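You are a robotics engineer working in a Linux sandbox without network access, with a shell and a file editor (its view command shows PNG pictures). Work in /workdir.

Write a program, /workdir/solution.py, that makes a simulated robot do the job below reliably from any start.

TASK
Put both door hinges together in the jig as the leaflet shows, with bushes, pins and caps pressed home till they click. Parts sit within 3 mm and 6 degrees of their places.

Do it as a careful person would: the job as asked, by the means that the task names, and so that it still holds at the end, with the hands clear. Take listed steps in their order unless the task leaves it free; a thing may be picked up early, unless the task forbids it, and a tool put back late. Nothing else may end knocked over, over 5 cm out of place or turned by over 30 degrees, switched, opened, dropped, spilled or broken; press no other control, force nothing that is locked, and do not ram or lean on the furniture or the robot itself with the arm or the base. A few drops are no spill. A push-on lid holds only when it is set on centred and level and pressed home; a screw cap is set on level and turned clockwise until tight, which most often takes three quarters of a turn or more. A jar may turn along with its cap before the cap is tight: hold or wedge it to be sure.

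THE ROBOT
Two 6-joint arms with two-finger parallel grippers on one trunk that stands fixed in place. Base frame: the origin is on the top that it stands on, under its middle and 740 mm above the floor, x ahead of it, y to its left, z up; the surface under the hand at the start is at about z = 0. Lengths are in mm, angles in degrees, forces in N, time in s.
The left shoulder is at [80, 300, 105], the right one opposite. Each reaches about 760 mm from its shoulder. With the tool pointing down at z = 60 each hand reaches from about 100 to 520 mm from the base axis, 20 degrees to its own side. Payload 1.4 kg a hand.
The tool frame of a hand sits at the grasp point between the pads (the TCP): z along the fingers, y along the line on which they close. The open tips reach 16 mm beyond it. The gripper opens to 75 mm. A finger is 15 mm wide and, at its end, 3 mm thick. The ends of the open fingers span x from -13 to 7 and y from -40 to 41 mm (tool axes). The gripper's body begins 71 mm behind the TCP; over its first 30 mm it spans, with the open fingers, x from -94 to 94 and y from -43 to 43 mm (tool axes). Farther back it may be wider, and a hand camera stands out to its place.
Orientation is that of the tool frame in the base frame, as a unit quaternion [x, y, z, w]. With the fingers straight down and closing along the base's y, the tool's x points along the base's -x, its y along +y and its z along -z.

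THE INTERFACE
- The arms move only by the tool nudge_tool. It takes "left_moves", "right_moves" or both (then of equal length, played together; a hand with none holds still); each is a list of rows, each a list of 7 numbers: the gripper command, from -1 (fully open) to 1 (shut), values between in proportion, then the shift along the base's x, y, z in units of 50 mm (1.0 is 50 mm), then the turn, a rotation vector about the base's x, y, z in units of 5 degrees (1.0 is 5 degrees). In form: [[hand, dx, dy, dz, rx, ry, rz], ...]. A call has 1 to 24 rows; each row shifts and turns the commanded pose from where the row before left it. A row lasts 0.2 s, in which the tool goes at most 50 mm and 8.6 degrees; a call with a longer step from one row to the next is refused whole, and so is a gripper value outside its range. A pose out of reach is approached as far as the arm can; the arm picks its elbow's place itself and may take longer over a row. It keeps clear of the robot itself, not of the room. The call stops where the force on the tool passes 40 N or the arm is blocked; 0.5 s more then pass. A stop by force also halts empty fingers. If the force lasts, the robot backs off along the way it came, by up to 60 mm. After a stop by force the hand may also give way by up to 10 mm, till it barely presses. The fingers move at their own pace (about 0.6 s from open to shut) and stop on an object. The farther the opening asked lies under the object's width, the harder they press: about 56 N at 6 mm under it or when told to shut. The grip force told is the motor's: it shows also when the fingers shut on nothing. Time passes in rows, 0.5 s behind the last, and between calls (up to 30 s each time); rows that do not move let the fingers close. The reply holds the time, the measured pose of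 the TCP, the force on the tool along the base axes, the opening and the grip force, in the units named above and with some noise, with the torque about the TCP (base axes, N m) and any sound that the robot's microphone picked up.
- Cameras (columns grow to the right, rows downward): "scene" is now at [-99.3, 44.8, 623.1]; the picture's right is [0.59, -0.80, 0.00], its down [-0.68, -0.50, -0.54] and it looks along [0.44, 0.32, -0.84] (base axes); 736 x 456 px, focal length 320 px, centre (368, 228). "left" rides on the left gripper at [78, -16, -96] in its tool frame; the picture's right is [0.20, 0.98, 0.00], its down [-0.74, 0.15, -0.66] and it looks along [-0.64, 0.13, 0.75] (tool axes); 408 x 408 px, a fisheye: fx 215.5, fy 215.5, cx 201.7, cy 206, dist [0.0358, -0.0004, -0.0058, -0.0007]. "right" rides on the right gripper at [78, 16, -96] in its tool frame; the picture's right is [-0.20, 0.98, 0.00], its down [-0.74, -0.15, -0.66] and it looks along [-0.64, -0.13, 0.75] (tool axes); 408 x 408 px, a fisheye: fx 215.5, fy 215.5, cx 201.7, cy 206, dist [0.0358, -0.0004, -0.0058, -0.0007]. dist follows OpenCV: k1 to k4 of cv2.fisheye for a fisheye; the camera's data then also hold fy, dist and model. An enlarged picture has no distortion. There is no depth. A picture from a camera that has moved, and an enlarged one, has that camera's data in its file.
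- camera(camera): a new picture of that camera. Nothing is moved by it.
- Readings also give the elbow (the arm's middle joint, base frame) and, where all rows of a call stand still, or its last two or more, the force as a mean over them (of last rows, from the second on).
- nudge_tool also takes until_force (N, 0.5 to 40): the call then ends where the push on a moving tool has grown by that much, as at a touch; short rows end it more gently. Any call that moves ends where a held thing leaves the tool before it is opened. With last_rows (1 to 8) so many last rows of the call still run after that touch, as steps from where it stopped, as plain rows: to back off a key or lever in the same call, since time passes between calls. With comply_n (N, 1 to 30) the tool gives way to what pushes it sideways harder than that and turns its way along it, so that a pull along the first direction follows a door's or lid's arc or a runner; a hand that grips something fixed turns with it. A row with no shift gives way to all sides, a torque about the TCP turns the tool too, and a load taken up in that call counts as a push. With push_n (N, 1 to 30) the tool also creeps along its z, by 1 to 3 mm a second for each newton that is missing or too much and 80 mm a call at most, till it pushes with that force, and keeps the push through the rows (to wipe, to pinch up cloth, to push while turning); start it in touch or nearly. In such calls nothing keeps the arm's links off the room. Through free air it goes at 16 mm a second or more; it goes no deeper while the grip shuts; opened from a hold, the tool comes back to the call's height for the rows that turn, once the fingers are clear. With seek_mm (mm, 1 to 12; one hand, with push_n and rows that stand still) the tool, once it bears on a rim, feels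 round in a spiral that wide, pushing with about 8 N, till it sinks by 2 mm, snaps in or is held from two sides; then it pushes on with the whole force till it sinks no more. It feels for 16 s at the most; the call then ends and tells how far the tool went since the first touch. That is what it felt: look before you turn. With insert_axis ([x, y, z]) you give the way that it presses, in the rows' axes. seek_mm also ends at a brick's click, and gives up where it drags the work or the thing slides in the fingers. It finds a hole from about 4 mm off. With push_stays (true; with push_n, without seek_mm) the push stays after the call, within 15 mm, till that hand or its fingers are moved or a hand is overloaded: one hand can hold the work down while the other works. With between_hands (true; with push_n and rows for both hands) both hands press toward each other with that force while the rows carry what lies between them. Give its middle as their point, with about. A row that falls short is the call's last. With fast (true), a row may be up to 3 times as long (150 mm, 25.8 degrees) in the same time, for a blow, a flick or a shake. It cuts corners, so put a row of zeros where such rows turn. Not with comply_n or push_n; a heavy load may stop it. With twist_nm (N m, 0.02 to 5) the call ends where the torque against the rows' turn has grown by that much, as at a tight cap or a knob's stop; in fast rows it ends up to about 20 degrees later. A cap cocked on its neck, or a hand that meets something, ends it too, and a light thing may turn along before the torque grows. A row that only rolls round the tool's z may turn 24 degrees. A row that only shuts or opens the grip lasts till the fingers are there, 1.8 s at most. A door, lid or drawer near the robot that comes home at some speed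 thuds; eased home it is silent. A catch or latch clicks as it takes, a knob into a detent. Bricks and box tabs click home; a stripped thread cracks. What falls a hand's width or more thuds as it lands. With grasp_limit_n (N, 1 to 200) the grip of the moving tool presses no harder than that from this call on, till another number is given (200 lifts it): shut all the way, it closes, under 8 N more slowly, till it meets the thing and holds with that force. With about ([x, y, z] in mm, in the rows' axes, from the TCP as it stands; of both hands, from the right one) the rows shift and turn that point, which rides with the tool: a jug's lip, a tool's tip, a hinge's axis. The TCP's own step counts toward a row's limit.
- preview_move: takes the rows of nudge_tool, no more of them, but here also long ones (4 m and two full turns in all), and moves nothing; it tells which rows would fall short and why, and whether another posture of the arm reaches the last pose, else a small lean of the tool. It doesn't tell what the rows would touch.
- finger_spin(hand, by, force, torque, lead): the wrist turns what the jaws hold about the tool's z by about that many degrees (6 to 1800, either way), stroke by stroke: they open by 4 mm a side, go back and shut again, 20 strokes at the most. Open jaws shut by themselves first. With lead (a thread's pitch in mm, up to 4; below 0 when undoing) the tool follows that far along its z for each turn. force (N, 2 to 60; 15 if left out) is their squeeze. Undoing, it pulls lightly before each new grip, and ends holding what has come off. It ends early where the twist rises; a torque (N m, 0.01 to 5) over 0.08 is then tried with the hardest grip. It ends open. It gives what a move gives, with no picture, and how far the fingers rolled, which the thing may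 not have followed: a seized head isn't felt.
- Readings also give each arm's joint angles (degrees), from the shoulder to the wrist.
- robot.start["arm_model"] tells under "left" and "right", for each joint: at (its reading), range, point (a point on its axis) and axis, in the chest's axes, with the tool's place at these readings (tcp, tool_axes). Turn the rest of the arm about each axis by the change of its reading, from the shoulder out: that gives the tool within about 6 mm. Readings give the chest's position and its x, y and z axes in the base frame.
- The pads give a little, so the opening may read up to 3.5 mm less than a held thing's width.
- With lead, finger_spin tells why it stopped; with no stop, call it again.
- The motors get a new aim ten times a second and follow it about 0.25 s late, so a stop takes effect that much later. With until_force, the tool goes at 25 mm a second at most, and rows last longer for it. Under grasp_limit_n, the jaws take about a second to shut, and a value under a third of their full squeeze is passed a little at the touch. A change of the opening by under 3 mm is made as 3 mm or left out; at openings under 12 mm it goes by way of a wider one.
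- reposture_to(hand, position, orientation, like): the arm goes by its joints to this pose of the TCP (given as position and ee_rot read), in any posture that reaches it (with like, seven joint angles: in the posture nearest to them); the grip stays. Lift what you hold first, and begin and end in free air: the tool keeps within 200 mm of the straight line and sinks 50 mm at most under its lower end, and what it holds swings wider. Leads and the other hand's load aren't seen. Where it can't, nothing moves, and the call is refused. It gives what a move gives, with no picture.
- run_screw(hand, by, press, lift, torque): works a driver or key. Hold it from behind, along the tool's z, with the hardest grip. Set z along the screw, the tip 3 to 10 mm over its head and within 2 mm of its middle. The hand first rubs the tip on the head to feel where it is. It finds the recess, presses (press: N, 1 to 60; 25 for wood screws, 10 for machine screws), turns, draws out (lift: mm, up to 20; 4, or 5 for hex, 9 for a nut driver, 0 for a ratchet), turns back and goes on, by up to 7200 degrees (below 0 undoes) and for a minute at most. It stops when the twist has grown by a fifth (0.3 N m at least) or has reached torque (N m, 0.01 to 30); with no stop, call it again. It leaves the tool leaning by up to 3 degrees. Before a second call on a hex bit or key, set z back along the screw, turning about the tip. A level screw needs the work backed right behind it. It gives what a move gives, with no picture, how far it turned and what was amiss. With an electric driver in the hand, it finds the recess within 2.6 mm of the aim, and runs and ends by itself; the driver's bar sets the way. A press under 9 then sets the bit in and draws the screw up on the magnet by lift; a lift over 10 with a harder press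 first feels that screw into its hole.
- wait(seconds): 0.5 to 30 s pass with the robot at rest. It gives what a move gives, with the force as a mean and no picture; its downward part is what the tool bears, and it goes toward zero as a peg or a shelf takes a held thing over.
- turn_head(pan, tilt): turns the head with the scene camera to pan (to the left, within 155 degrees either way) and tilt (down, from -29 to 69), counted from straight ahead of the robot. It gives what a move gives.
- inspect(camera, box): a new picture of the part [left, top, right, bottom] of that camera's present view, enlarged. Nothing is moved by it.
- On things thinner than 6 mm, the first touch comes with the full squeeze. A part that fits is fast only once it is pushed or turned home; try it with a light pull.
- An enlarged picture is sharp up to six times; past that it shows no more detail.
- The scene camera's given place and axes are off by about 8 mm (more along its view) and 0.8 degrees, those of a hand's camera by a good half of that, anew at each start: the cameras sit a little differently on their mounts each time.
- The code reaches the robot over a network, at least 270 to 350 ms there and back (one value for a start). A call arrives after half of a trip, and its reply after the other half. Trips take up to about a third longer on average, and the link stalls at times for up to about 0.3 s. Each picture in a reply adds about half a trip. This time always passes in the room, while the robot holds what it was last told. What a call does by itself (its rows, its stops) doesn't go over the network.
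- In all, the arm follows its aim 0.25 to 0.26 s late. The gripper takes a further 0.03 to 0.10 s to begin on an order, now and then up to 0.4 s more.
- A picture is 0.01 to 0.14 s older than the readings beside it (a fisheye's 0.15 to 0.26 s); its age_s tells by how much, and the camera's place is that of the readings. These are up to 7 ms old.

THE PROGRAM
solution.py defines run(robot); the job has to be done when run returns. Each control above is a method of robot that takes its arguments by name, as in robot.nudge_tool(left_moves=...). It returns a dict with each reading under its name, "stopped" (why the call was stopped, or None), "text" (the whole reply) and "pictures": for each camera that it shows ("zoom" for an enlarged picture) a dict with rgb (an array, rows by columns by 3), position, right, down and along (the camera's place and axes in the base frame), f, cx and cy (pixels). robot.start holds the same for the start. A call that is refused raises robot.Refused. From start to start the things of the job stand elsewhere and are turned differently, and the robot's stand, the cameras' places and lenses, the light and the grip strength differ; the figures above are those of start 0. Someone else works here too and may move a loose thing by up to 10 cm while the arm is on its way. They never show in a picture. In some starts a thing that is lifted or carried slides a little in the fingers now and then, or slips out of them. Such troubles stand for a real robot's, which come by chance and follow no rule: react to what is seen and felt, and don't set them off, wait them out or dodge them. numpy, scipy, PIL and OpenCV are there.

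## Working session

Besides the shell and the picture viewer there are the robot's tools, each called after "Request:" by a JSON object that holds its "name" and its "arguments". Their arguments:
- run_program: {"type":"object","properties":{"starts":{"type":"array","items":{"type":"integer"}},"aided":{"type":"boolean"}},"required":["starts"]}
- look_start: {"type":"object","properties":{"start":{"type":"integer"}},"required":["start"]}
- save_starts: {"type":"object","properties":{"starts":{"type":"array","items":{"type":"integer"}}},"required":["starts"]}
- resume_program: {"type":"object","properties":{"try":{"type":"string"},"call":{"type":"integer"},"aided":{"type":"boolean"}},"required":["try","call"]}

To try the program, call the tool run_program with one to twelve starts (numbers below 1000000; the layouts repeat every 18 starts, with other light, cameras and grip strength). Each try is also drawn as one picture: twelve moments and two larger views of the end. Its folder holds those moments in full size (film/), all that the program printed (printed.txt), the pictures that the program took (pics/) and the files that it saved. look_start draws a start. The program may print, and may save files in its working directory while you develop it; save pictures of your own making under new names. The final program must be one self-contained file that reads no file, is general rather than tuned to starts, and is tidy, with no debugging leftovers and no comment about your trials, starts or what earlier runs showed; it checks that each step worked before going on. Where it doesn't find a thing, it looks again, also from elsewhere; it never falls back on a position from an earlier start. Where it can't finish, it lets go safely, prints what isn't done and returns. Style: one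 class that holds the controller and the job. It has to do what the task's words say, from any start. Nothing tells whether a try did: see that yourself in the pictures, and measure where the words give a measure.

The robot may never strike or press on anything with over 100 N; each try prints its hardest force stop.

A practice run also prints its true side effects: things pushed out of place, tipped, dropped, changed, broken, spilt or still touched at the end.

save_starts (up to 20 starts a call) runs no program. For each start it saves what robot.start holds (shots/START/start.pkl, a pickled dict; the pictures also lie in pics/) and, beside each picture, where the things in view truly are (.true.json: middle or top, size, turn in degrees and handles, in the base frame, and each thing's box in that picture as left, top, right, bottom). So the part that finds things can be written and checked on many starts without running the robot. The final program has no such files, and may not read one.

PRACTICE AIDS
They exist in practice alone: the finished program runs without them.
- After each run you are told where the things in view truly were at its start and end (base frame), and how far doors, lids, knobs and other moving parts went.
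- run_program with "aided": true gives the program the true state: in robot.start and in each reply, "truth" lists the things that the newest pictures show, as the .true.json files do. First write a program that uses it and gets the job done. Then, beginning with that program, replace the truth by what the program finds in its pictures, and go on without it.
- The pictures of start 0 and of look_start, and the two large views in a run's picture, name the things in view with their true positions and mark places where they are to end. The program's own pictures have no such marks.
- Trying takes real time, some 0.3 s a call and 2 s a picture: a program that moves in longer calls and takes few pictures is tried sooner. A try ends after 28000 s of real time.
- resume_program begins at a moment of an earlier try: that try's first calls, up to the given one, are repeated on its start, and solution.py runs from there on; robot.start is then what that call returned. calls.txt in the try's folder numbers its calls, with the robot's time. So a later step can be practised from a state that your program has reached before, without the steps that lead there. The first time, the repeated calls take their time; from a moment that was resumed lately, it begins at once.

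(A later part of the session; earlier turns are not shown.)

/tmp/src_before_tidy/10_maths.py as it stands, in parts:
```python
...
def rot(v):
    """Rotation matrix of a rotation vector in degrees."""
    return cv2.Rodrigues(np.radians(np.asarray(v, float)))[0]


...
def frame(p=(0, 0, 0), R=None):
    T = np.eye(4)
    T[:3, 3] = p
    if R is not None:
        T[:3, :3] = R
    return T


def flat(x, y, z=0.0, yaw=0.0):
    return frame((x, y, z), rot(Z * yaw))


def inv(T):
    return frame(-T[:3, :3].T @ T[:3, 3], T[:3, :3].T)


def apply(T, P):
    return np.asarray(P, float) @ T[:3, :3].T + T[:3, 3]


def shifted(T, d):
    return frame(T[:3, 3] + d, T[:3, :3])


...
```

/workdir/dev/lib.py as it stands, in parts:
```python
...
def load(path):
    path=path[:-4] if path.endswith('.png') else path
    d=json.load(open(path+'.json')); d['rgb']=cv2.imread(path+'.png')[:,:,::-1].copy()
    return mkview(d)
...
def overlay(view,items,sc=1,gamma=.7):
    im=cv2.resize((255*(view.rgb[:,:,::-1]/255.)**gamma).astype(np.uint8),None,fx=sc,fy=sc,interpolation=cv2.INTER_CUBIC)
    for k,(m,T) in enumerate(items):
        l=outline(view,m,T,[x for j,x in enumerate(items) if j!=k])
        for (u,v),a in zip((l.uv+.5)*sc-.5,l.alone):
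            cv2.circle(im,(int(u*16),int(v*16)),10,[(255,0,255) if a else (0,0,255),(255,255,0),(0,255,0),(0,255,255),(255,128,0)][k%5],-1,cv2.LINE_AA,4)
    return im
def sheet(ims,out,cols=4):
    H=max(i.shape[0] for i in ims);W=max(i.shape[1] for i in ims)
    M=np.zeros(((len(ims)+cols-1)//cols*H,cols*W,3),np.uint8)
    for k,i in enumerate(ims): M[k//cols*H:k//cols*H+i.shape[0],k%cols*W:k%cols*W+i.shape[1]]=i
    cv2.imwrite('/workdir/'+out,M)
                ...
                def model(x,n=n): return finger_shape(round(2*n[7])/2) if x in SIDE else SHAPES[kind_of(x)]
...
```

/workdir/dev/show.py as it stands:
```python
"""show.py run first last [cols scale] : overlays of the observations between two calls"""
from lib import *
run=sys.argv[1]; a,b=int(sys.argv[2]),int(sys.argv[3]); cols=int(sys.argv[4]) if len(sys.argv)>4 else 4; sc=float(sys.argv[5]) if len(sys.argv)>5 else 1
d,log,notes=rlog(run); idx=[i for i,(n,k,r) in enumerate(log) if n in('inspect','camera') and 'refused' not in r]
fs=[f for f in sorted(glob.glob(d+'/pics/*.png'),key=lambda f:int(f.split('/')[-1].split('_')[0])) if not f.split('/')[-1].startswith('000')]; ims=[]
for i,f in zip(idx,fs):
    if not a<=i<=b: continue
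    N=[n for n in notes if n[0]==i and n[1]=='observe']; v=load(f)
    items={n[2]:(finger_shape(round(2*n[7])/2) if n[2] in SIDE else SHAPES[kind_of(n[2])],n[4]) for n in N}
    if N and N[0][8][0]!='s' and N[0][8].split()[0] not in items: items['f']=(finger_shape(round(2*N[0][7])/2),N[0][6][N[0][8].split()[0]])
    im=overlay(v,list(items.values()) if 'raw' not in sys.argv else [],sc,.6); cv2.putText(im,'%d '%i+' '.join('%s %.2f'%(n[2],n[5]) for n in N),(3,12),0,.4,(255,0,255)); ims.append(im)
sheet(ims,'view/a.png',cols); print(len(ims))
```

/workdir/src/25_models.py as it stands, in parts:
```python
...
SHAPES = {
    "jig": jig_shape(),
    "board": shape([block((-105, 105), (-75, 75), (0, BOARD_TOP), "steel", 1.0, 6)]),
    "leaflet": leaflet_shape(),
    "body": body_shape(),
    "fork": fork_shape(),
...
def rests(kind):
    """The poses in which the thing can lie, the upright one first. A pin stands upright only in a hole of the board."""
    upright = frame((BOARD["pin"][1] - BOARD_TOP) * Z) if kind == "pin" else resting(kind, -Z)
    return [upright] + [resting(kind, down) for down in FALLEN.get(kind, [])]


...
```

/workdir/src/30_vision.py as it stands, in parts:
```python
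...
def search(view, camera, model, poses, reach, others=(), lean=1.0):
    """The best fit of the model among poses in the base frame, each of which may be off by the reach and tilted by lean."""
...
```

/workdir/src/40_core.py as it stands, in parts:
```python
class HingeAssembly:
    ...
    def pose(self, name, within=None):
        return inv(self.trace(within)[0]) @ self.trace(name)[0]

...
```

```bash
cd /workdir && cat src/42_move.py src/43_plan.py
```

```text
    # ---------------------------------------------------------------- moving
    def reading(self, hand):
        return frame(self.state[hand + "_position"], Rotation.from_quat(self.state[hand + "_ee_rot"]).as_matrix())

    def ask(self, control, **arguments):
        """Work a control. Note the sounds and readings, and what the joints' motion does to their play and their errors."""
        reply = getattr(self.robot, control)(**arguments)
        self.clicks += any(word in str(reply.get("heard")) for word in ("snap", "click"))
        if "left_position" not in reply:
            return reply
        self.state = reply
        for hand, arm in self.arms.items():
            joints = backward(hand, self.reading(hand))
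            moved = joints - arm.joints
            arm.joints, arm.lag = joints, np.clip(arm.lag + moved * (np.abs(moved) > 0.1), -PLAY, PLAY)
            slack = self.nodes[hand + " slack"]
            keep = np.exp(-(np.abs(moved).clip(0.1, 1.5) - 0.1) / 4 - (np.abs(moved).max().clip(0.1) - 0.1) / 40)
            slack.value = slack.value * keep
            self.cov[slack.slot] *= keep[:, None]
            self.cov[:, slack.slot] *= keep
            self.loosen(hand + " slack", SLACK * np.sqrt(1 - keep ** 2))
        return reply

    def send(self, hand, aims, check=False):
        """Play the aims as rows, with check after a preview, and complain if they fall short or the load is gone."""
        arm, rows, poses = self.arms[hand], [], [self.arms[hand].aim]
        for aim in aims:
            last = poses[-1]
            shift, turn = aim[:3, 3] - last[:3, 3], rotvec(aim @ inv(last))
            count = int(max(norm(shift) / 49, norm(turn) / 8.4)) + 1
            rows += [[float(v) for v in np.r_[1 - arm.opening / 37.5, shift / 50 / count, turn / 5 / count]]] * count
            poses += [frame(last[:3, 3] + shift * t, rot(turn * t) @ last[:3, :3]) for t in np.arange(1, count + 1) / count]
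        for first in range(0, len(rows), 24):
            moves, ends = {hand + "_moves": rows[first:first + 24]}, poses[first + 1:first + 25]
            if check and self.falls_short(hand, self.ask("preview_move", **moves), ends):
                raise RuntimeError(f"the {hand} arm would meet the robot")
            reply = self.ask("nudge_tool", **moves)
            arm.aim, short = ends[-1], self.falls_short(hand, reply, ends)
            if short:
                arm.aim = min(poses[first + short - 1:first + 25], key=lambda aim: norm((aim - self.reading(hand))[:3, 3]))
                arm.steady = 0
            if reply["stopped"]:
                for each in SIDE:
                    self.arms[each].aim = self.reading(each)
            if arm.load and reply[hand + "_gripper_width"] < max(arm.width - 4, arm.width / 2):
                self.lose(self.let_go(hand, None), "slipped out")
            if reply["stopped"] or short:
                raise RuntimeError(f"the {hand} arm was stopped: {reply['stopped'] or 'out of reach'}")

    def falls_short(self, hand, reply, aims):
        """The number of the first row that falls short by the reply, or 0. Postures like that one get less room from now on."""
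        told = re.search(r"\(row (\d+):.*?short by", reply["text"])
        if told:
            arm, joints = self.arms[hand], backward(hand, aims[min(int(told[1]), len(aims)) - 1])
            posture = joints + self.joint_errors(hand, joints)
            known = sum(norm((posture - barred) * JOINT_WEIGHT) < 12 for barred, _, _ in arm.barred)
            arm.barred.append((posture, max(own_room(hand, joints, arm.opening), 0) + 4 + 4 * known, 14))
        return min(int(told[1]), len(aims)) if told else 0

    def follow(self, hand, postures, push=None, check=False):
        """Go through the true joint postures, aiming ahead of each by what friction, play and the load take away.

        With push, the tool may touch something, and is to press down with that force at the end."""
        arm, last, aims = self.arms[hand], self.true_joints(hand), []
        errors, lag = self.joint_errors(hand, postures[-1]), arm.lag
        loads = [(apply(self.pose(name, hand), centre), Z * weight) for name in self.riders(hand)
                 for centre, weight in [WEIGHTS[kind_of(name)]]]
        for k, posture in enumerate(postures):
            way = np.clip((posture - last) / 0.08, -1, 1)
            lag = np.clip(lag + 2 * PLAY * way, -PLAY, PLAY)
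            lead = yielding(hand, posture, loads + [(14 * Z, -Z * (push or 0) * (k + 1) / len(postures))])
            aims.append(forward(hand, posture - errors + lag + arm.bias + FRICTION * way + lead))
            last = posture
        self.send(hand, aims, check)
        if push is None:
            miss = (last - errors + lag - arm.joints) * (np.abs(way) > 0.7)
            arm.steady += 1
            if arm.steady < 8:  # after a row fell short, the pose that the robot was left aiming at has to be learnt
                arm.aim = forward(hand, backward(hand, arm.aim) - miss / arm.steady)
            else:
                arm.bias = np.clip(arm.bias + 0.3 * np.clip(miss, -0.6, 0.6), -1.5, 1.5)

    def line(self, hand, goal, pace=12.0, push=None):
        """Take the tool straight to the true pose, by pace mm a row."""
        start = self.pose(hand)
        shift, turn = goal[:3, 3] - start[:3, 3], rotvec(goal @ inv(start))
        count = int(max(norm(shift) / pace, norm(turn) / 3)) + 1
        postures = backward(hand, np.array([frame(start[:3, 3] + shift * t, rot(turn * t) @ start[:3, :3])
                                            for t in np.arange(1, count + 1) / count]))
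        if joint_room(hand, postures - self.joint_errors(hand, postures[-1])).min() < -0.5:
            raise RuntimeError(f"the {hand} arm doesn't reach")
        self.follow(hand, postures, push)

    def settle(self, hand, goal, tolerance, pace=5.0):
        """Go to the pose, and again while the readings say that the tool is off it sideways by more than the tolerance."""
        for attempt in range(4):
            self.line(hand, goal, pace)
            miss = self.pose(hand)[:3, 3] - goal[:3, 3]
            self.trail("settle", miss)
            if attempt and norm(miss) > 7:
                self.arms[hand].barred.append((backward(hand, goal), 100, 4))
                self.arms[hand].steady = 0
                raise RuntimeError(f"the {hand} hand met something")
            if norm(miss[:2]) < tolerance and abs(miss[2]) < 1.2:
                return

    def go(self, hand, goal):
        """Take the tool to the true pose on a clear path, slowing down at the end."""
        postures, last = [], self.true_joints(hand)
        for stop in self.path(hand, backward(hand, goal)):
            a, b = forward(hand, last), forward(hand, stop)
            count = int(max(np.abs(stop - last).max() / 7, norm(a[:3, 3] - b[:3, 3]) / 36, norm(rotvec(b @ inv(a))) / 7)) + 1
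            postures += [last + (stop - last) * t for t in np.arange(1, count + 1) / count]
            postures.insert(-1, stop + 0.25 * (last - stop) / count)
            last = stop
        self.arms[hand].pathless = 0
        self.follow(hand, postures, check=True)

    def lift(self, hand, by):
        """Raise the tool by that much, or by as much of it as the arm's joints allow."""
        goals = np.array([shifted(self.pose(hand), Z * by * share) for share in (1, 0.75, 0.5, 0.25, 0)])
        room = self.room(hand, backward(hand, goals), self.arms[hand].opening, self.true_joints(OTHER[hand]))[:, 0]
        self.line(hand, goals[np.argmax(room >= min(-2, room[-1] - 2))], 10)

    def back_away(self, hand):
        """Take the tool step by step to where the arm has room from the robot itself. Tells whether it had to move."""
        way, steps, other = [self.pose(hand)], np.vstack([np.zeros(3), 4 * GLOBE]), self.true_joints(OTHER[hand])
        for _ in range(12):
            goals = np.array([shifted(way[-1], step) for step in steps])
            own, things, height = self.room(hand, backward(hand, goals), self.arms[hand].opening, other).T
            best = np.argmax(np.where(things >= min(things[0], 8), own + 0.2 * height, -np.inf))
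            if own[0] > 0 or best == 0:
                break
            way.append(goals[best])
        if way[1:]:
            self.trail("back away", (way[-1] - way[0])[:3, 3])
            self.follow(hand, backward(hand, np.array(way[1:])))
        return len(way) > 1

    def grip(self, hand, opening):
        self.arms[hand].opening = float(np.clip(opening, 0, 75))
        self.send(hand, [self.arms[hand].aim])

    def let_go(self, hand, parent):
        """Note that the hand's load now rests on the parent."""
        name, self.arms[hand].load = self.arms[hand].load, None
        self.hand_over(name, parent)
        return name

    def lose(self, name, how):
        """Note that the part isn't where it was thought to be."""
        self.nodes[name].misses.append(self.middle(name))
        self.hand_over(name, None)
        self.nodes[name].lost = True
        raise RuntimeError(f"the {name} {how}")
    # -------------------------------------------------------------- planning
    def room(self, hand, postures, opening, other=None, skip=None):
        """For each true posture: the room to the robot itself, the room to the things, and the height of the lowest point.

        other is the posture of the other arm, at rest if left out. With skip, that thing and the load don't count."""
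        arm, far = self.arms[hand], OTHER[hand]
        read = postures - self.joint_errors(hand, arm.joints)
        own = np.minimum(own_room(hand, read, opening) - 5, own_room(hand, postures, opening) + 2)
        bars = [less * np.exp(-(norm((postures - barred) * JOINT_WEIGHT) / wide) ** 2) for barred, less, wide in arm.barred]
        own -= np.max(bars + [0 * own], axis=0)
        own = np.minimum(own, 4 * (joint_room(hand, read) - 1.5))
        frames, balls, far_balls = chain(hand, postures), arm_balls(hand, opening), arm_balls(far, 75)
        P = place_balls(frames, balls)
        between = cdist(P.reshape(-1, 3), place_balls(chain(far, self.arms[far].rest if other is None else other), far_balls))
        own = np.minimum(own, ((between - far_balls[:, 4]).min(1).reshape(len(P), -1) - balls[:, 4]).min(1) - 20)
        own = np.minimum(own, (P @ self.wall[:3] + self.wall[3] - balls[:, 4]).min(1) - 15)
        big = balls[(balls[:, 0] > 1) & ((balls[:, 0] < 6) | (balls[:, 3] < -50))]
        balls = [finger_tips(opening), big + [0, 0, 0, 0, 5]]
        load = self.riders(hand)
        if load and not skip:
            points = np.vstack([apply(self.pose(name, hand), self.model(name).dots[::3]) for name in load])
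            balls.append(np.c_[np.full(len(points), 6), points, np.zeros(len(points))])
            P = place_balls(frames, balls[-1])
            gaps = [rod_distance(P, a, b) - r for a, b, r in MAST] + [foot_gap(P), norm(P - frames[1][:, None, :3, 3]) - 42]
            own = np.minimum(own, np.min(gaps, axis=(0, 2)) - 4)
        balls = np.vstack(balls)
        P, radius, tools = place_balls(frames, balls), balls[:, 4], frames[-1]
        height = (P[..., 2] - radius).min(1)
        things = height.copy()
        for name in set(self.things()) - {skip, *load}:
            model, at = self.model(name), self.pose(name)
            matters, within, berth = (600, 75, 12) if name == "leaflet" else (150, 45, 0)
            k = np.flatnonzero(gap_to(model, apply(inv(at), tools[:, :3, 3]), 0) < matters)
            if len(k):
                gap = (gap_to(model, apply(inv(at), P[k]), within) - radius).min(1) - berth
                dots = apply(at, model.dots)
                dots = dots[(dots[:, 2] > height[k].min() - 12) & (cdist(dots, tools[k, :3, 3]).min(1) < 100)]
                if len(dots):
                    local = np.float32(dots - tools[k, None, :3, 3]) @ np.float32(tools[k, :3, :3])
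                    gap = np.minimum(gap, finger_gap(local, opening).min(1))
                things[k] = np.minimum(things[k], gap)
        return np.c_[own, things, height]

    def path(self, hand, goal):
        """Postures through which the arm gets to the goal posture, above the parts and clear of all. A load is kept low."""
        start, other = self.true_joints(hand), self.true_joints(OTHER[hand])
        opening = max(self.arms[hand].opening, self.state[hand + "_gripper_width"])
        ends = forward(hand, np.array([start, goal]))

        def spare(postures):
            return self.room(hand, postures, opening, other) - (0, 10, FLOOR)

        at_ends = spare(np.array([start, goal])).clip(None, 0) - 1
        if at_ends[1, 0] < -8 or at_ends[1, 1] < -13:
            raise RuntimeError(f"the {hand} arm has no room there")

        def free(a, b):
            postures = a + (b - a) * np.linspace(0, 1, int(np.abs(b - a).max() / 2.5) + 2)[:, None]
            away = norm(forward(hand, postures)[:, None, :2, 3] - ends[:, :2, 3])[..., None]
            return (spare(postures) > (at_ends + away * (0.1, 0.1, 0.5) - (0, 0, 3)).min(1).clip(None, 0)).all()

        if free(start, goal):
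            return [goal]
        low, high = sorted((start[0], goal[0]))
        draws = self.chance.uniform((low - 25, 110, 95, -10, -115), (high + 25, 480, 260, 55, 115), (900, 5))
        draws[::2, 1] = 110 + (draws[::2, 1] - 110) / 3
        draws[::3, 2:4] = draws[::3, 2:4] * (1, 0.4) + (140, 38)
        vias = backward(hand, np.array([outward(hand, turn, r, z, pitch) for turn, r, z, pitch, _ in draws]))
        vias[:, 5] = draws[:, 4]
        raised = [shifted(T, Z * z) for T in forward(hand, np.linspace(start, goal, 5)) for z in (15, 30, 50, 75)]
        around = [end + self.chance.uniform(0.05, 0.7, (150, 1)) * (vias[np.argsort(np.abs(vias[:, 0] - end[0]))[:150]] - end)
                  for end in (start, goal)]
        vias = np.vstack([backward(hand, np.array(raised)), vias, *around])
        margins = spare(vias)
        good = (margins > 0).all(1)
        nodes = np.vstack([start, goal, vias[good]])
        toll = np.r_[0, 0, 15 / (margins[good, 0] + 5) + margins[good, 2] / 40 * bool(self.arms[hand].load)]
        lengths = cdist(nodes * JOINT_WEIGHT, nodes * JOINT_WEIGHT) ** 1.5 * (1 + toll + toll[:, None])
        link = lru_cache(maxsize=None)(lambda i, j: free(nodes[i], nodes[j]))
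        for attempt in range(120):
            if attempt == 15:  # long swings keep meeting something, so go in short ones
                lengths[np.abs(nodes[:, 0] - nodes[:, :1]) > 10] = np.inf
            way, onward = [0], dijkstra(lengths, indices=1, return_predecessors=True)[1]
            while onward[way[-1]] >= 0:
                way.append(onward[way[-1]])
            blocked = [(i, j) for i, j in zip(way, way[1:]) if not link(i, j)]
            if way[-1] == 1 and not blocked:
                stops = [0]
                while stops[-1] != 1:
                    stops.append(next(j for j in way[::-1] if link(stops[-1], j)))
                return nodes[stops[1:]]
            for i, j in blocked:
                lengths[i, j] = lengths[j, i] = np.inf
        self.arms[hand].barred.append((goal, 400, 3))
        self.arms[hand].pathless += 1
        raise RuntimeError(f"the {hand} arm finds no path")

    def costs(self, hand, tools, opening, skip=None):
        """What each run of tool poses costs: more near limits and things, and infinite where the arm can't go."""
        postures = backward(hand, tools)
        ease = joint_room(hand, postures).min(1)
        own, things, opening = np.zeros(len(tools)), np.zeros(len(tools)), np.broadcast_to(opening, len(tools))
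        for width in set(opening[ease > 0]):
            k = np.flatnonzero((opening == width) & (ease > 0))
            own[k], things[k], _ = self.room(hand, postures[k].reshape(-1, 6), width, skip=skip).reshape(len(k), -1, 3).min(1).T
        cost = 6 / (things.clip(0.1) + 0.5) + 40 / (own.clip(0) + 4) + 20 / (ease.clip(0) + 3) + np.abs(postures[:, 0, 5]) / 150
        return np.where((own > 0) & (things > 0.7), cost + 5 * self.arms[hand].pathless, np.inf)

    def grip_costs(self, hand, name, grips, way, spare):
        """What it costs to hold the part with each grip through the way's poses, with the fingers open by spare."""
        return self.costs(hand, np.array(way) @ grips.pose[:, None], grips.width + spare, name)

    def snags(self, name, grips):
        """An infinite cost for each grip whose open fingers would meet the part on their way down to it."""
        dots = (self.model(name).dots - grips.pose[:, None, :3, 3]) @ grips.pose[:, :3, :3]
        up = unit((self.pose(name) @ grips.pose)[:, None, 2, :3] * (1, 0, 1))
        gaps = [finger_gap(dots - rise * up, grips.width[:, None] + 12).min(1) for rise in (6, 12, 20, 30, 42)]
        return np.where(np.min(gaps, axis=0) > 0.5, 0, np.inf)

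    @staticmethod
    def best_carry(grips, costs_from, costs_to):
        """The cheapest hand and grip for a carry. A round part may arrive turned about its axis."""
        best = SimpleNamespace(cost=np.inf, place=None)
        for hand in costs_from:
            arrival = np.full(grips.family.max(initial=0) + 1, np.inf)
            np.minimum.at(arrival, grips.family, costs_to[hand])
            total = costs_from[hand] + grips.dislike + arrival[grips.family]
            if total.min(initial=np.inf) < best.cost:
                k = total.argmin()
                best = SimpleNamespace(cost=total[k], hand=hand, grip=grips.pose[k], width=grips.width[k], place=None)
        return best

    def way_up(self, name, pose):
        """The poses of a part as it is lifted off a place or lowered onto it."""
        return [pose, shifted(pose, Z * max(40, FLOOR + 10 - apply(pose, self.model(name).middle)[2] - 12))]

    def way_in(self, name):
        """The poses of a part on the way to its seat, the last one first."""
        step = STEPS[kind_of(name)]
        if kind_of(name) == "fork" and self.has_entered(name):
            return [self.seat(name)]
        (start, _, _), (y, z, _) = step.stops[0], step.stops[-1]
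        places = [(0, y, z - step.give), (0, start, z - step.give), (0, start, step.hover)]
        return [self.seat(name) @ frame(place) for place in places]

    def relay(self, name, grips, costs_from, first=None, gap=0.0):
        """A free place on the bench, or the gap above it, where the part can be let go and taken anew, and the carry to it.

        Best is one from which it can go on to its seat, next one where it lies more upright than now, and last any other."""
        kind, tilt, best = kind_of(name), tilt_of(self.pose(name)), SimpleNamespace(cost=np.inf, place=None)
        costs_from = {hand: costs for hand, costs in costs_from.items() if costs.min() < np.inf}
        usable = np.isin(grips.family, [family for costs in costs_from.values() for family in grips.family[costs < np.inf]])
        grips, costs_from = chosen(grips, usable), {hand: costs[usable] for hand, costs in costs_from.items()}
        every = grips_of(kind, True)
        to_seat = {hand: self.grip_costs(hand, name, every, self.way_in(name), 7) for hand in SIDE}
        usable = np.isin(every.family, every.family[np.minimum(*to_seat.values()) < np.inf])
        every, to_seat = chosen(every, usable), {hand: costs[usable] for hand, costs in to_seat.items()}
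        free = cv2.erode(np.uint8(self.bench > 0.5), np.ones((21, 21))) > 0
        for other in set(self.things()) - {name, *self.riders(name)}:
            free &= gap_to(self.model(other), apply(inv(self.pose(other)), GRID + 5 * Z), 0) > 65
        spots = GRID[free]
        spots = spots[np.argsort(norm(spots - self.middle("jig")) * self.chance.uniform(1, 3, len(spots)))]
        lies = [rest for rest in rests(kind)[kind == "pin":] if tilt_of(rest) < max(tilt + 20, 100 * (kind == "pin"))]
        if kind in ROUND and tilt > 135:  # the hand can't lay it flat from there, so it is let go leaning and falls on its side
            lies = [resting(kind, (0.9, 0, 0.42)), rests(kind)[-1]]
        places = [flat(*spot[:2], gap, self.chance.uniform(0, 360)) @ lies[k % 2 * self.chance.integers(len(lies))]
                  for k, spot in enumerate(spots[:1500:6])]
        for k, place in enumerate([first] * (first is not None) + places * bool(costs_from)):
            way = self.way_up(name, place)
            costs_to = {hand: self.grip_costs(hand, name, grips, way, 10) for hand in costs_from}
            carry_to = self.best_carry(grips, costs_from, costs_to)
            if carry_to.cost + 15 < best.cost:
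                onward = self.best_carry(every, {hand: self.grip_costs(hand, name, every, way, 14) for hand in SIDE}, to_seat)
                carry_to.cost += 8 + min(onward.cost, 1000 + 5 * tilt_of(place) + self.chance.uniform(0, 150))
                carry_to.place = place
                best = min(best, carry_to, key=lambda option: option.cost)
            if best.cost < 26 + k:
                break
        return best

    def stances(self, point, heights):
        """Tool poses above a point from which the hand's camera sees it."""
        return np.array([frame(np.r_[point[:2], z], pointing(yaw, pitch)) for z in heights
                         for pitch in (-15, 0, 15, 30) for yaw in range(0, 360, 20)])

    def choose_rest(self, hand):
        """Find the posture in which the arm is least in the way of the work."""
        arm, far = self.arms[hand], foot(OTHER[hand])
        tools = np.array([outward(hand, turn, r, z, pitch)
                          for r, z, pitch in ((200, 150, 0), (300, 150, 10), (400, 150, 25)) for turn in range(-150, 151, 10)])
        postures = np.vstack([self.true_joints(hand), backward(hand, tools)])
        balls = arm_balls(hand, 40)
        P = place_balls(chain(hand, postures), balls)
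        work = [self.middle(name) for name in self.things() if name != "leaflet" and norm(self.middle(name) - far) < 720]
        rods = [rod for p in work for rod in ((p, p + 250 * Z), (p + 250 * Z, far + 250 * Z))]
        cost = sum(np.exp(-(rod_distance(P, a, b) - balls[:, 4]) / 50).sum(1) for a, b in rods)
        cost = cost + norm((postures - postures[0]) * JOINT_WEIGHT) / 100
        cost[1:] += 1000 * (self.room(hand, postures[1:], 75, self.true_joints(OTHER[hand]))[:, :2].min(1) < 20)
        arm.rest, arm.parked = postures[0], True
        for _ in range(4):
            best = cost.argmin()
            if best == 0:
                return
            with suppress(RuntimeError):
                self.path(hand, postures[best])
                arm.rest, arm.parked = postures[best], False
                return
            cost[1:] += 1000 * (np.abs(postures[1:, 0] - postures[best, 0]) < 35)
```

```bash
cd /workdir/dev && python3 show.py 051_start109 75 84 5 1 && cp ../view/a.png ../view/b.png && python3 show.py 051_start109 75 84 5 1 raw && python3 -c "
import cv2,numpy as np
a=cv2.imread('../view/a.png');b=cv2.imread('../view/b.png');cv2.imwrite('../view/a.png',np.vstack([a,b]))"; cat lib.py | cut -c1-200 | head -30
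```

```text
5
5
import glob,json,sys,pickle,time
for _f in sorted(glob.glob('/workdir/src/[0-3]*.py')): exec(compile(open(_f).read(),_f,'exec'))
np.set_printoptions(precision=2,suppress=True,linewidth=170)
def load(path):
    path=path[:-4] if path.endswith('.png') else path
    d=json.load(open(path+'.json')); d['rgb']=cv2.imread(path+'.png')[:,:,::-1].copy()
    return mkview(d)
def mkview(picture):
    u, _, v = np.linalg.svd(np.array([picture["right"], picture["down"], picture["along"]], float).T)
    rgb = cv2.GaussianBlur(np.asarray(picture["rgb"], np.float32), (0, 0), 0.8)
    V=view_of(rgb,float(picture['f']),np.array([picture["cx"], picture["cy"]], float) - 0.5,np.full(rgb.shape[:2],1e6,np.float32)); V.pose=frame(picture["position"], u @ v); return V
def zooms(run): return sorted(glob.glob(f'/workdir/runs/{run}_*/pics/*zoom.png'))
def overlay(view,items,sc=1,gamma=.7):
    im=cv2.resize((255*(view.rgb[:,:,::-1]/255.)**gamma).astype(np.uint8),None,fx=sc,fy=sc,interpolation=cv2.INTER_CUBIC)
    for k,(m,T) in enumerate(items):
        l=outline(view,m,T,[x for j,x in enumerate(items) if j!=k])
        for (u,v),a in zip((l.uv+.5)*sc-.5,l.alone):
            cv2.circle(im,(int(u*16),int(v*16)),10,[(255,0,255) if a else (0,0,255),(255,255,0),(0,255,0),(0,255,255),(255,128,0)][k%5],-1,cv2.LINE_AA,4)
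    return im
def sheet(ims,out,cols=4):
    H=max(i.shape[0] for i in ims);W=max(i.shape[1] for i in ims)
    M=np.zeros(((len(ims)+cols-1)//cols*H,cols*W,3),np.uint8)
    for k,i in enumerate(ims): M[k//cols*H:k//cols*H+i.shape[0],k%cols*W:k%cols*W+i.shape[1]]=i
    cv2.imwrite('/workdir/'+out,M)
def shapefit(views,make,par,free,poses,rounds=(4,3,3,2,2),others=None,sig=(30,30,30,10,10,10),priors=None,shared=False,each=False):
    """joint fit of shape numbers and poses; model derivative by nearest outline point"""
    from scipy.spatial import cKDTree
    par=dict(par); poses=list(poses); others=others or [()]*len(views); priors=priors or list(poses)
    for reach in rounds:
        nf=len(free); Js=[];rs=[]
```

View /workdir/view/a.png

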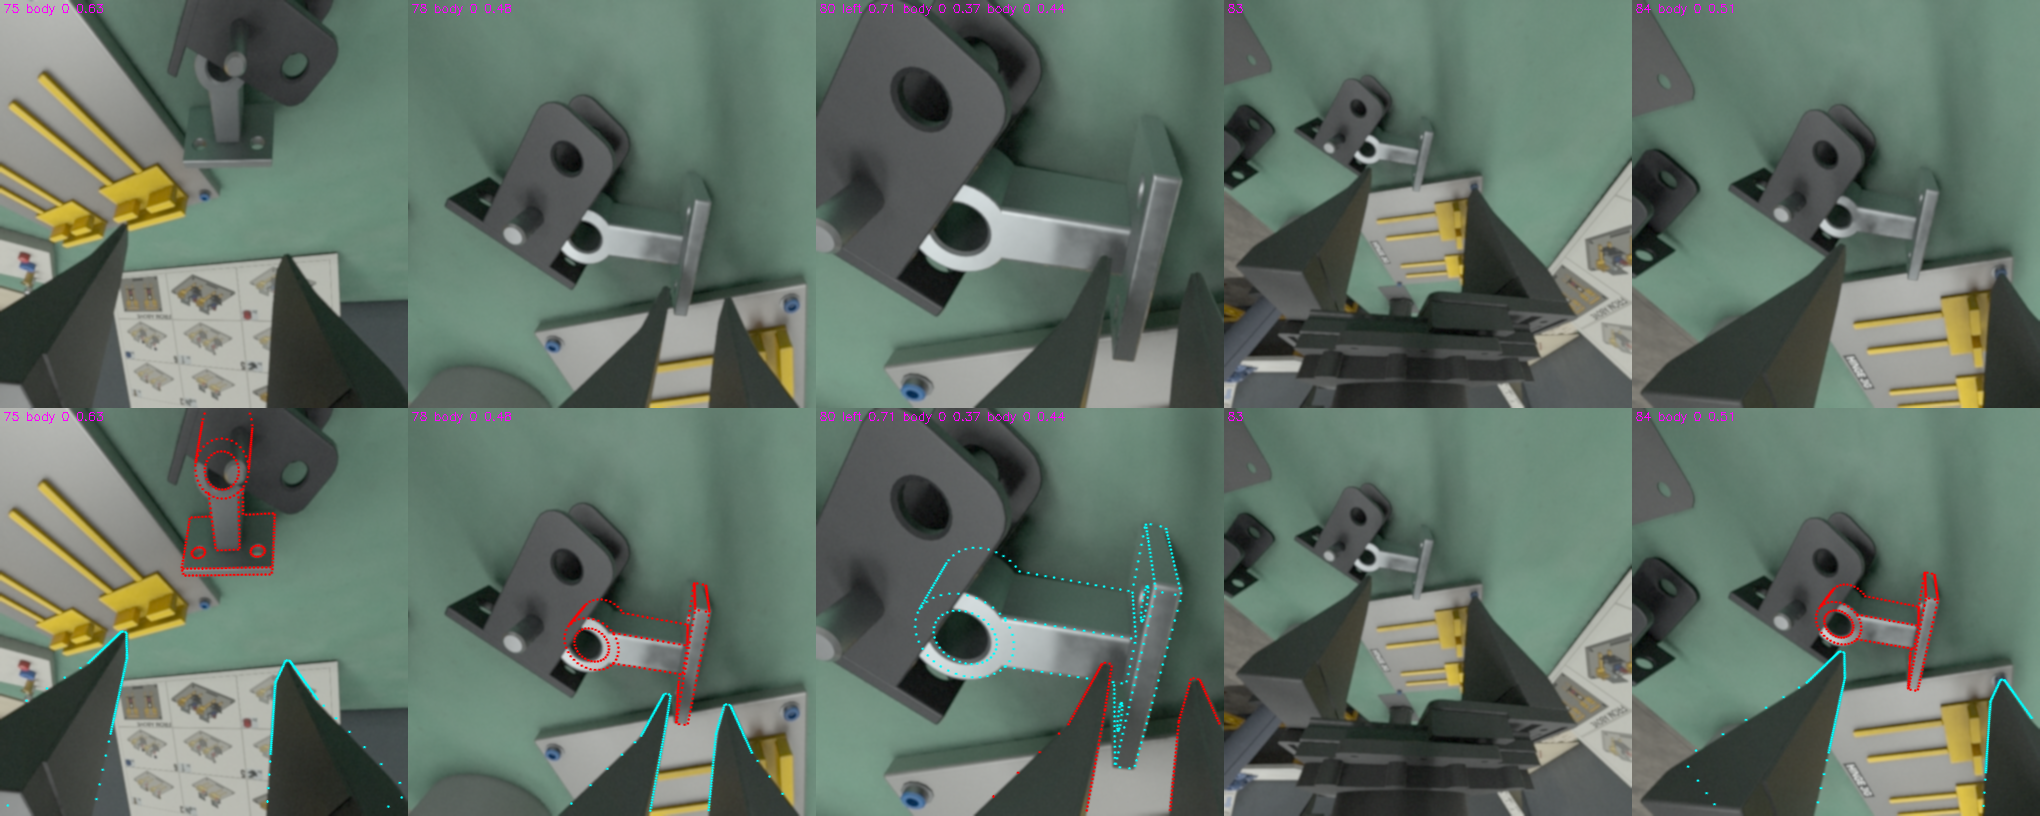

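```bash
cd /workdir/dev && cat > t30.py <<'E'
from lib import *
rng=np.random.default_rng(1); model=SHAPES['body']; ims=[]
for n in ('076','086'):
    v=load('/workdir/runs/052_start146/pics/%s_zoom.png'%n); cam=v.pose
    tw=search(v,cam,model,[flat(148,76,0,y)@rests('body')[0] for y in range(0,360,10)],25)
    others=[(model,tw.pose)]; print('twin',tw.found)
    spot=np.array([215,82,22.])
    for sig,lean in((0,1),(8,12),(14,12),(20,12)):
        t=time.time()
        poses=[flat(*spot[:2],0,yaw)@rest for rest in rests('body') for yaw in range(0,360,10)]
        if sig:
            leans=rng.normal(0,sig,(len(poses),3))*(1,1,0)
            poses+=[frame(spot+5*Z,rot(l))@shifted(p,-spot) for p,l in zip(poses,leans)]
        fit=search(v,cam,model,poses,0.3*model.size,others,lean); f1=fit.found
        if lean>1 and fit.found>.35:
            centre=frame(model.dots.mean(0))
            poses=[cam@fit.pose@centre@frame(R=rot(turn)@rot(Y*flip))@inv(centre) for turn in rng.normal(0,12,(200,3)) for flip in(0,180)]
            fit=max(fit,search(v,cam,model,poses,0.15*model.size,others,lean),key=worth)
        T=cam@fit.pose; print(n,sig,'%.2f %.2f holes %.2f n %d'%(f1,fit.found,fit.holes,fit.count),apply(T,model.middle),T[2,:3],'%.1fs'%(time.time()-t))
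        ims.append(overlay(v,[(model,fit.pose)]+others,.6))
sheet(ims,'view/a.png',4); print(model.size)
E
python3 t30.py
```

```text
twin 0.7262478555872874
076 0 0.34 0.34 holes 0.42 n 261 [199.02  66.86  44.98] [-0.95  0.3   0.04] 0.5s
076 8 0.54 0.85 holes 0.77 n 292 [194.68  66.2   36.3 ] [-0.   -0.32 -0.95] 1.9s
076 14 0.54 0.85 holes 0.77 n 292 [194.67  66.19  36.31] [-0.   -0.32 -0.95] 1.8s
076 20 0.85 0.85 holes 0.77 n 292 [194.69  66.2   36.27] [-0.   -0.32 -0.95] 1.8s
twin 0.6617271799204557
086 0 0.36 0.36 holes 0.56 n 288 [182.96  78.83  25.22] [ 0.   -0.02  1.  ] 0.5s
086 8 0.36 0.46 holes 0.58 n 279 [182.13  84.38  26.64] [-0.02 -0.04  1.  ] 1.8s
086 14 0.36 0.37 holes 0.54 n 309 [181.83  77.5   25.93] [ 0.04 -0.06  1.  ] 1.7s
086 20 0.36 0.45 holes 0.58 n 276 [182.51  84.48  25.97] [-0.02 -0.03  1.  ] 1.8s
97.7108464073462
```

```bash
cd /workdir/dev && cat > t30.py <<'E'
from lib import *
model=SHAPES['body']; pts=np.vstack([p.points for p in model.solids])
def anyway(spot,n,rng,floor=0):
    Rs=Rotation.random(n,random_state=rng).as_matrix()
    return [frame(np.r_[spot[:2]-(R@model.middle)[:2],floor-(pts@R[2]).min()],R) for R in Rs]
def leaning(spot,sig,k,rng,floor=0):
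    out=[]
    for rest in rests('body'):
        for yaw in range(0,360,10):
            for j in range(k):
                R=rot(rng.normal(0,sig,3)*(1,1,0.2)*(j>0))@rot(Z*yaw)@rest[:3,:3]
                out.append(frame(np.r_[spot[:2]-(R@model.middle)[:2],floor-(pts@R[2]).min()],R))
    return out
for n in ('076','086','077','084'):
    v=load('/workdir/runs/052_start146/pics/%s_zoom.png'%n); cam=v.pose
    tw=search(v,cam,model,[flat(148,76,0,y)@rests('body')[0] for y in range(0,360,10)],25)
    others=[(model,tw.pose)]
    for label,make in (('any500',lambda s,r:anyway(s,500,r)),('any1500',lambda s,r:anyway(s,1500,r)),('lean15x2',lambda s,r:leaning(s,15,2,r)),('lean15x5',lambda s,r:leaning(s,15,5,r))):
        res=[]; t=time.time()
        for seed in range(5):
            rng=np.random.default_rng(seed); spot=np.array([198,70,22.])+rng.normal(0,6,3)*(1,1,0)
            fit=search(v,cam,model,make(spot,rng),0.3*model.size,others,12); f1=fit.found
            if fit.found>.35:
                centre=frame(model.dots.mean(0))
                poses=[cam@fit.pose@centre@frame(R=rot(turn)@rot(Y*flip))@inv(centre) for turn in rng.normal(0,12,(200,3)) for flip in(0,180)]
                fit=max(fit,search(v,cam,model,poses,0.15*model.size,others,12),key=worth)
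            res.append('%.2f>%.2f(%.1f)'%(f1,fit.found,(cam@fit.pose)[2,2]))
        print(n,label,*res,'%.1fs'%((time.time()-t)/5))
E
python3 t30.py
```

```text
076 any500 0.85>0.85(-0.9) 0.56>0.85(-0.9) 0.85>0.85(-0.9) 0.85>0.85(-0.9) 0.40>0.85(-0.9) 2.1s
076 any1500 0.85>0.85(-0.9) 0.56>0.85(-0.9) 0.53>0.85(-0.9) 0.85>0.85(-0.9) 0.85>0.85(-0.9) 4.1s
076 lean15x2 0.55>0.85(-0.9) 0.34>0.34(1.0) 0.38>0.38(1.0) 0.42>0.85(-0.9) 0.48>0.85(-0.9) 1.6s
076 lean15x5 0.85>0.85(-0.9) 0.54>0.85(-0.9) 0.85>0.85(-0.9) 0.85>0.85(-0.9) 0.85>0.85(-0.9) 2.9s
086 any500 0.42>0.80(-0.9) 0.55>0.80(-0.9) 0.80>0.80(-0.9) 0.56>0.80(-0.9) 0.37>0.49(-0.5) 2.0s
086 any1500 0.47>0.80(-0.9) 0.55>0.80(-0.9) 0.42>0.49(-0.5) 0.80>0.80(-0.9) 0.45>0.49(-0.5) 3.8s
086 lean15x2 0.51>0.80(-0.9) 0.37>0.45(1.0) 0.36>0.36(1.0) 0.39>0.80(-0.9) 0.45>0.80(-0.9) 1.9s
086 lean15x5 0.49>0.80(-0.9) 0.40>0.80(-0.9) 0.80>0.80(-0.9) 0.80>0.80(-0.9) 0.80>0.80(-0.9) 3.0s
077 any500 0.83>0.83(-0.9) 0.56>0.83(-0.9) 0.55>0.83(-0.9) 0.70>0.70(-1.0) 0.39>0.39(1.0) 1.9s
077 any1500 0.83>0.83(-0.9) 0.56>0.83(-0.9) 0.45>0.45(-0.5) 0.83>0.83(-0.9) 0.83>0.83(-0.9) 3.5s
077 lean15x2 0.56>0.83(-0.9) 0.37>0.37(0.1) 0.42>0.42(1.0) 0.65>0.69(-1.0) 0.54>0.83(-0.9) 1.6s
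077 lean15x5 0.83>0.83(-0.9) 0.55>0.83(-0.9) 0.83>0.83(-0.9) 0.83>0.83(-0.9) 0.83>0.83(-0.9) 2.7s
084 any500 0.47>0.52(-1.0) 0.63>0.78(-0.9) 0.40>0.40(-1.0) 0.69>0.75(-1.0) 0.38>0.38(1.0) 1.8s
084 any1500 0.47>0.52(-1.0) 0.63>0.78(-0.9) 0.42>0.45(0.9) 0.70>0.75(-1.0) 0.41>0.48(-0.5) 3.2s
084 lean15x2 0.53>0.54(-1.0) 0.51>0.53(-1.0) 0.35>0.35(1.0) 0.61>0.69(-1.0) 0.47>0.53(-1.0) 1.3s
084 lean15x5 0.34>0.34(1.0) 0.47>0.52(-1.0) 0.38>0.41(1.0) 0.69>0.76(-1.0) 0.78>0.78(-0.9) 2.1s
```

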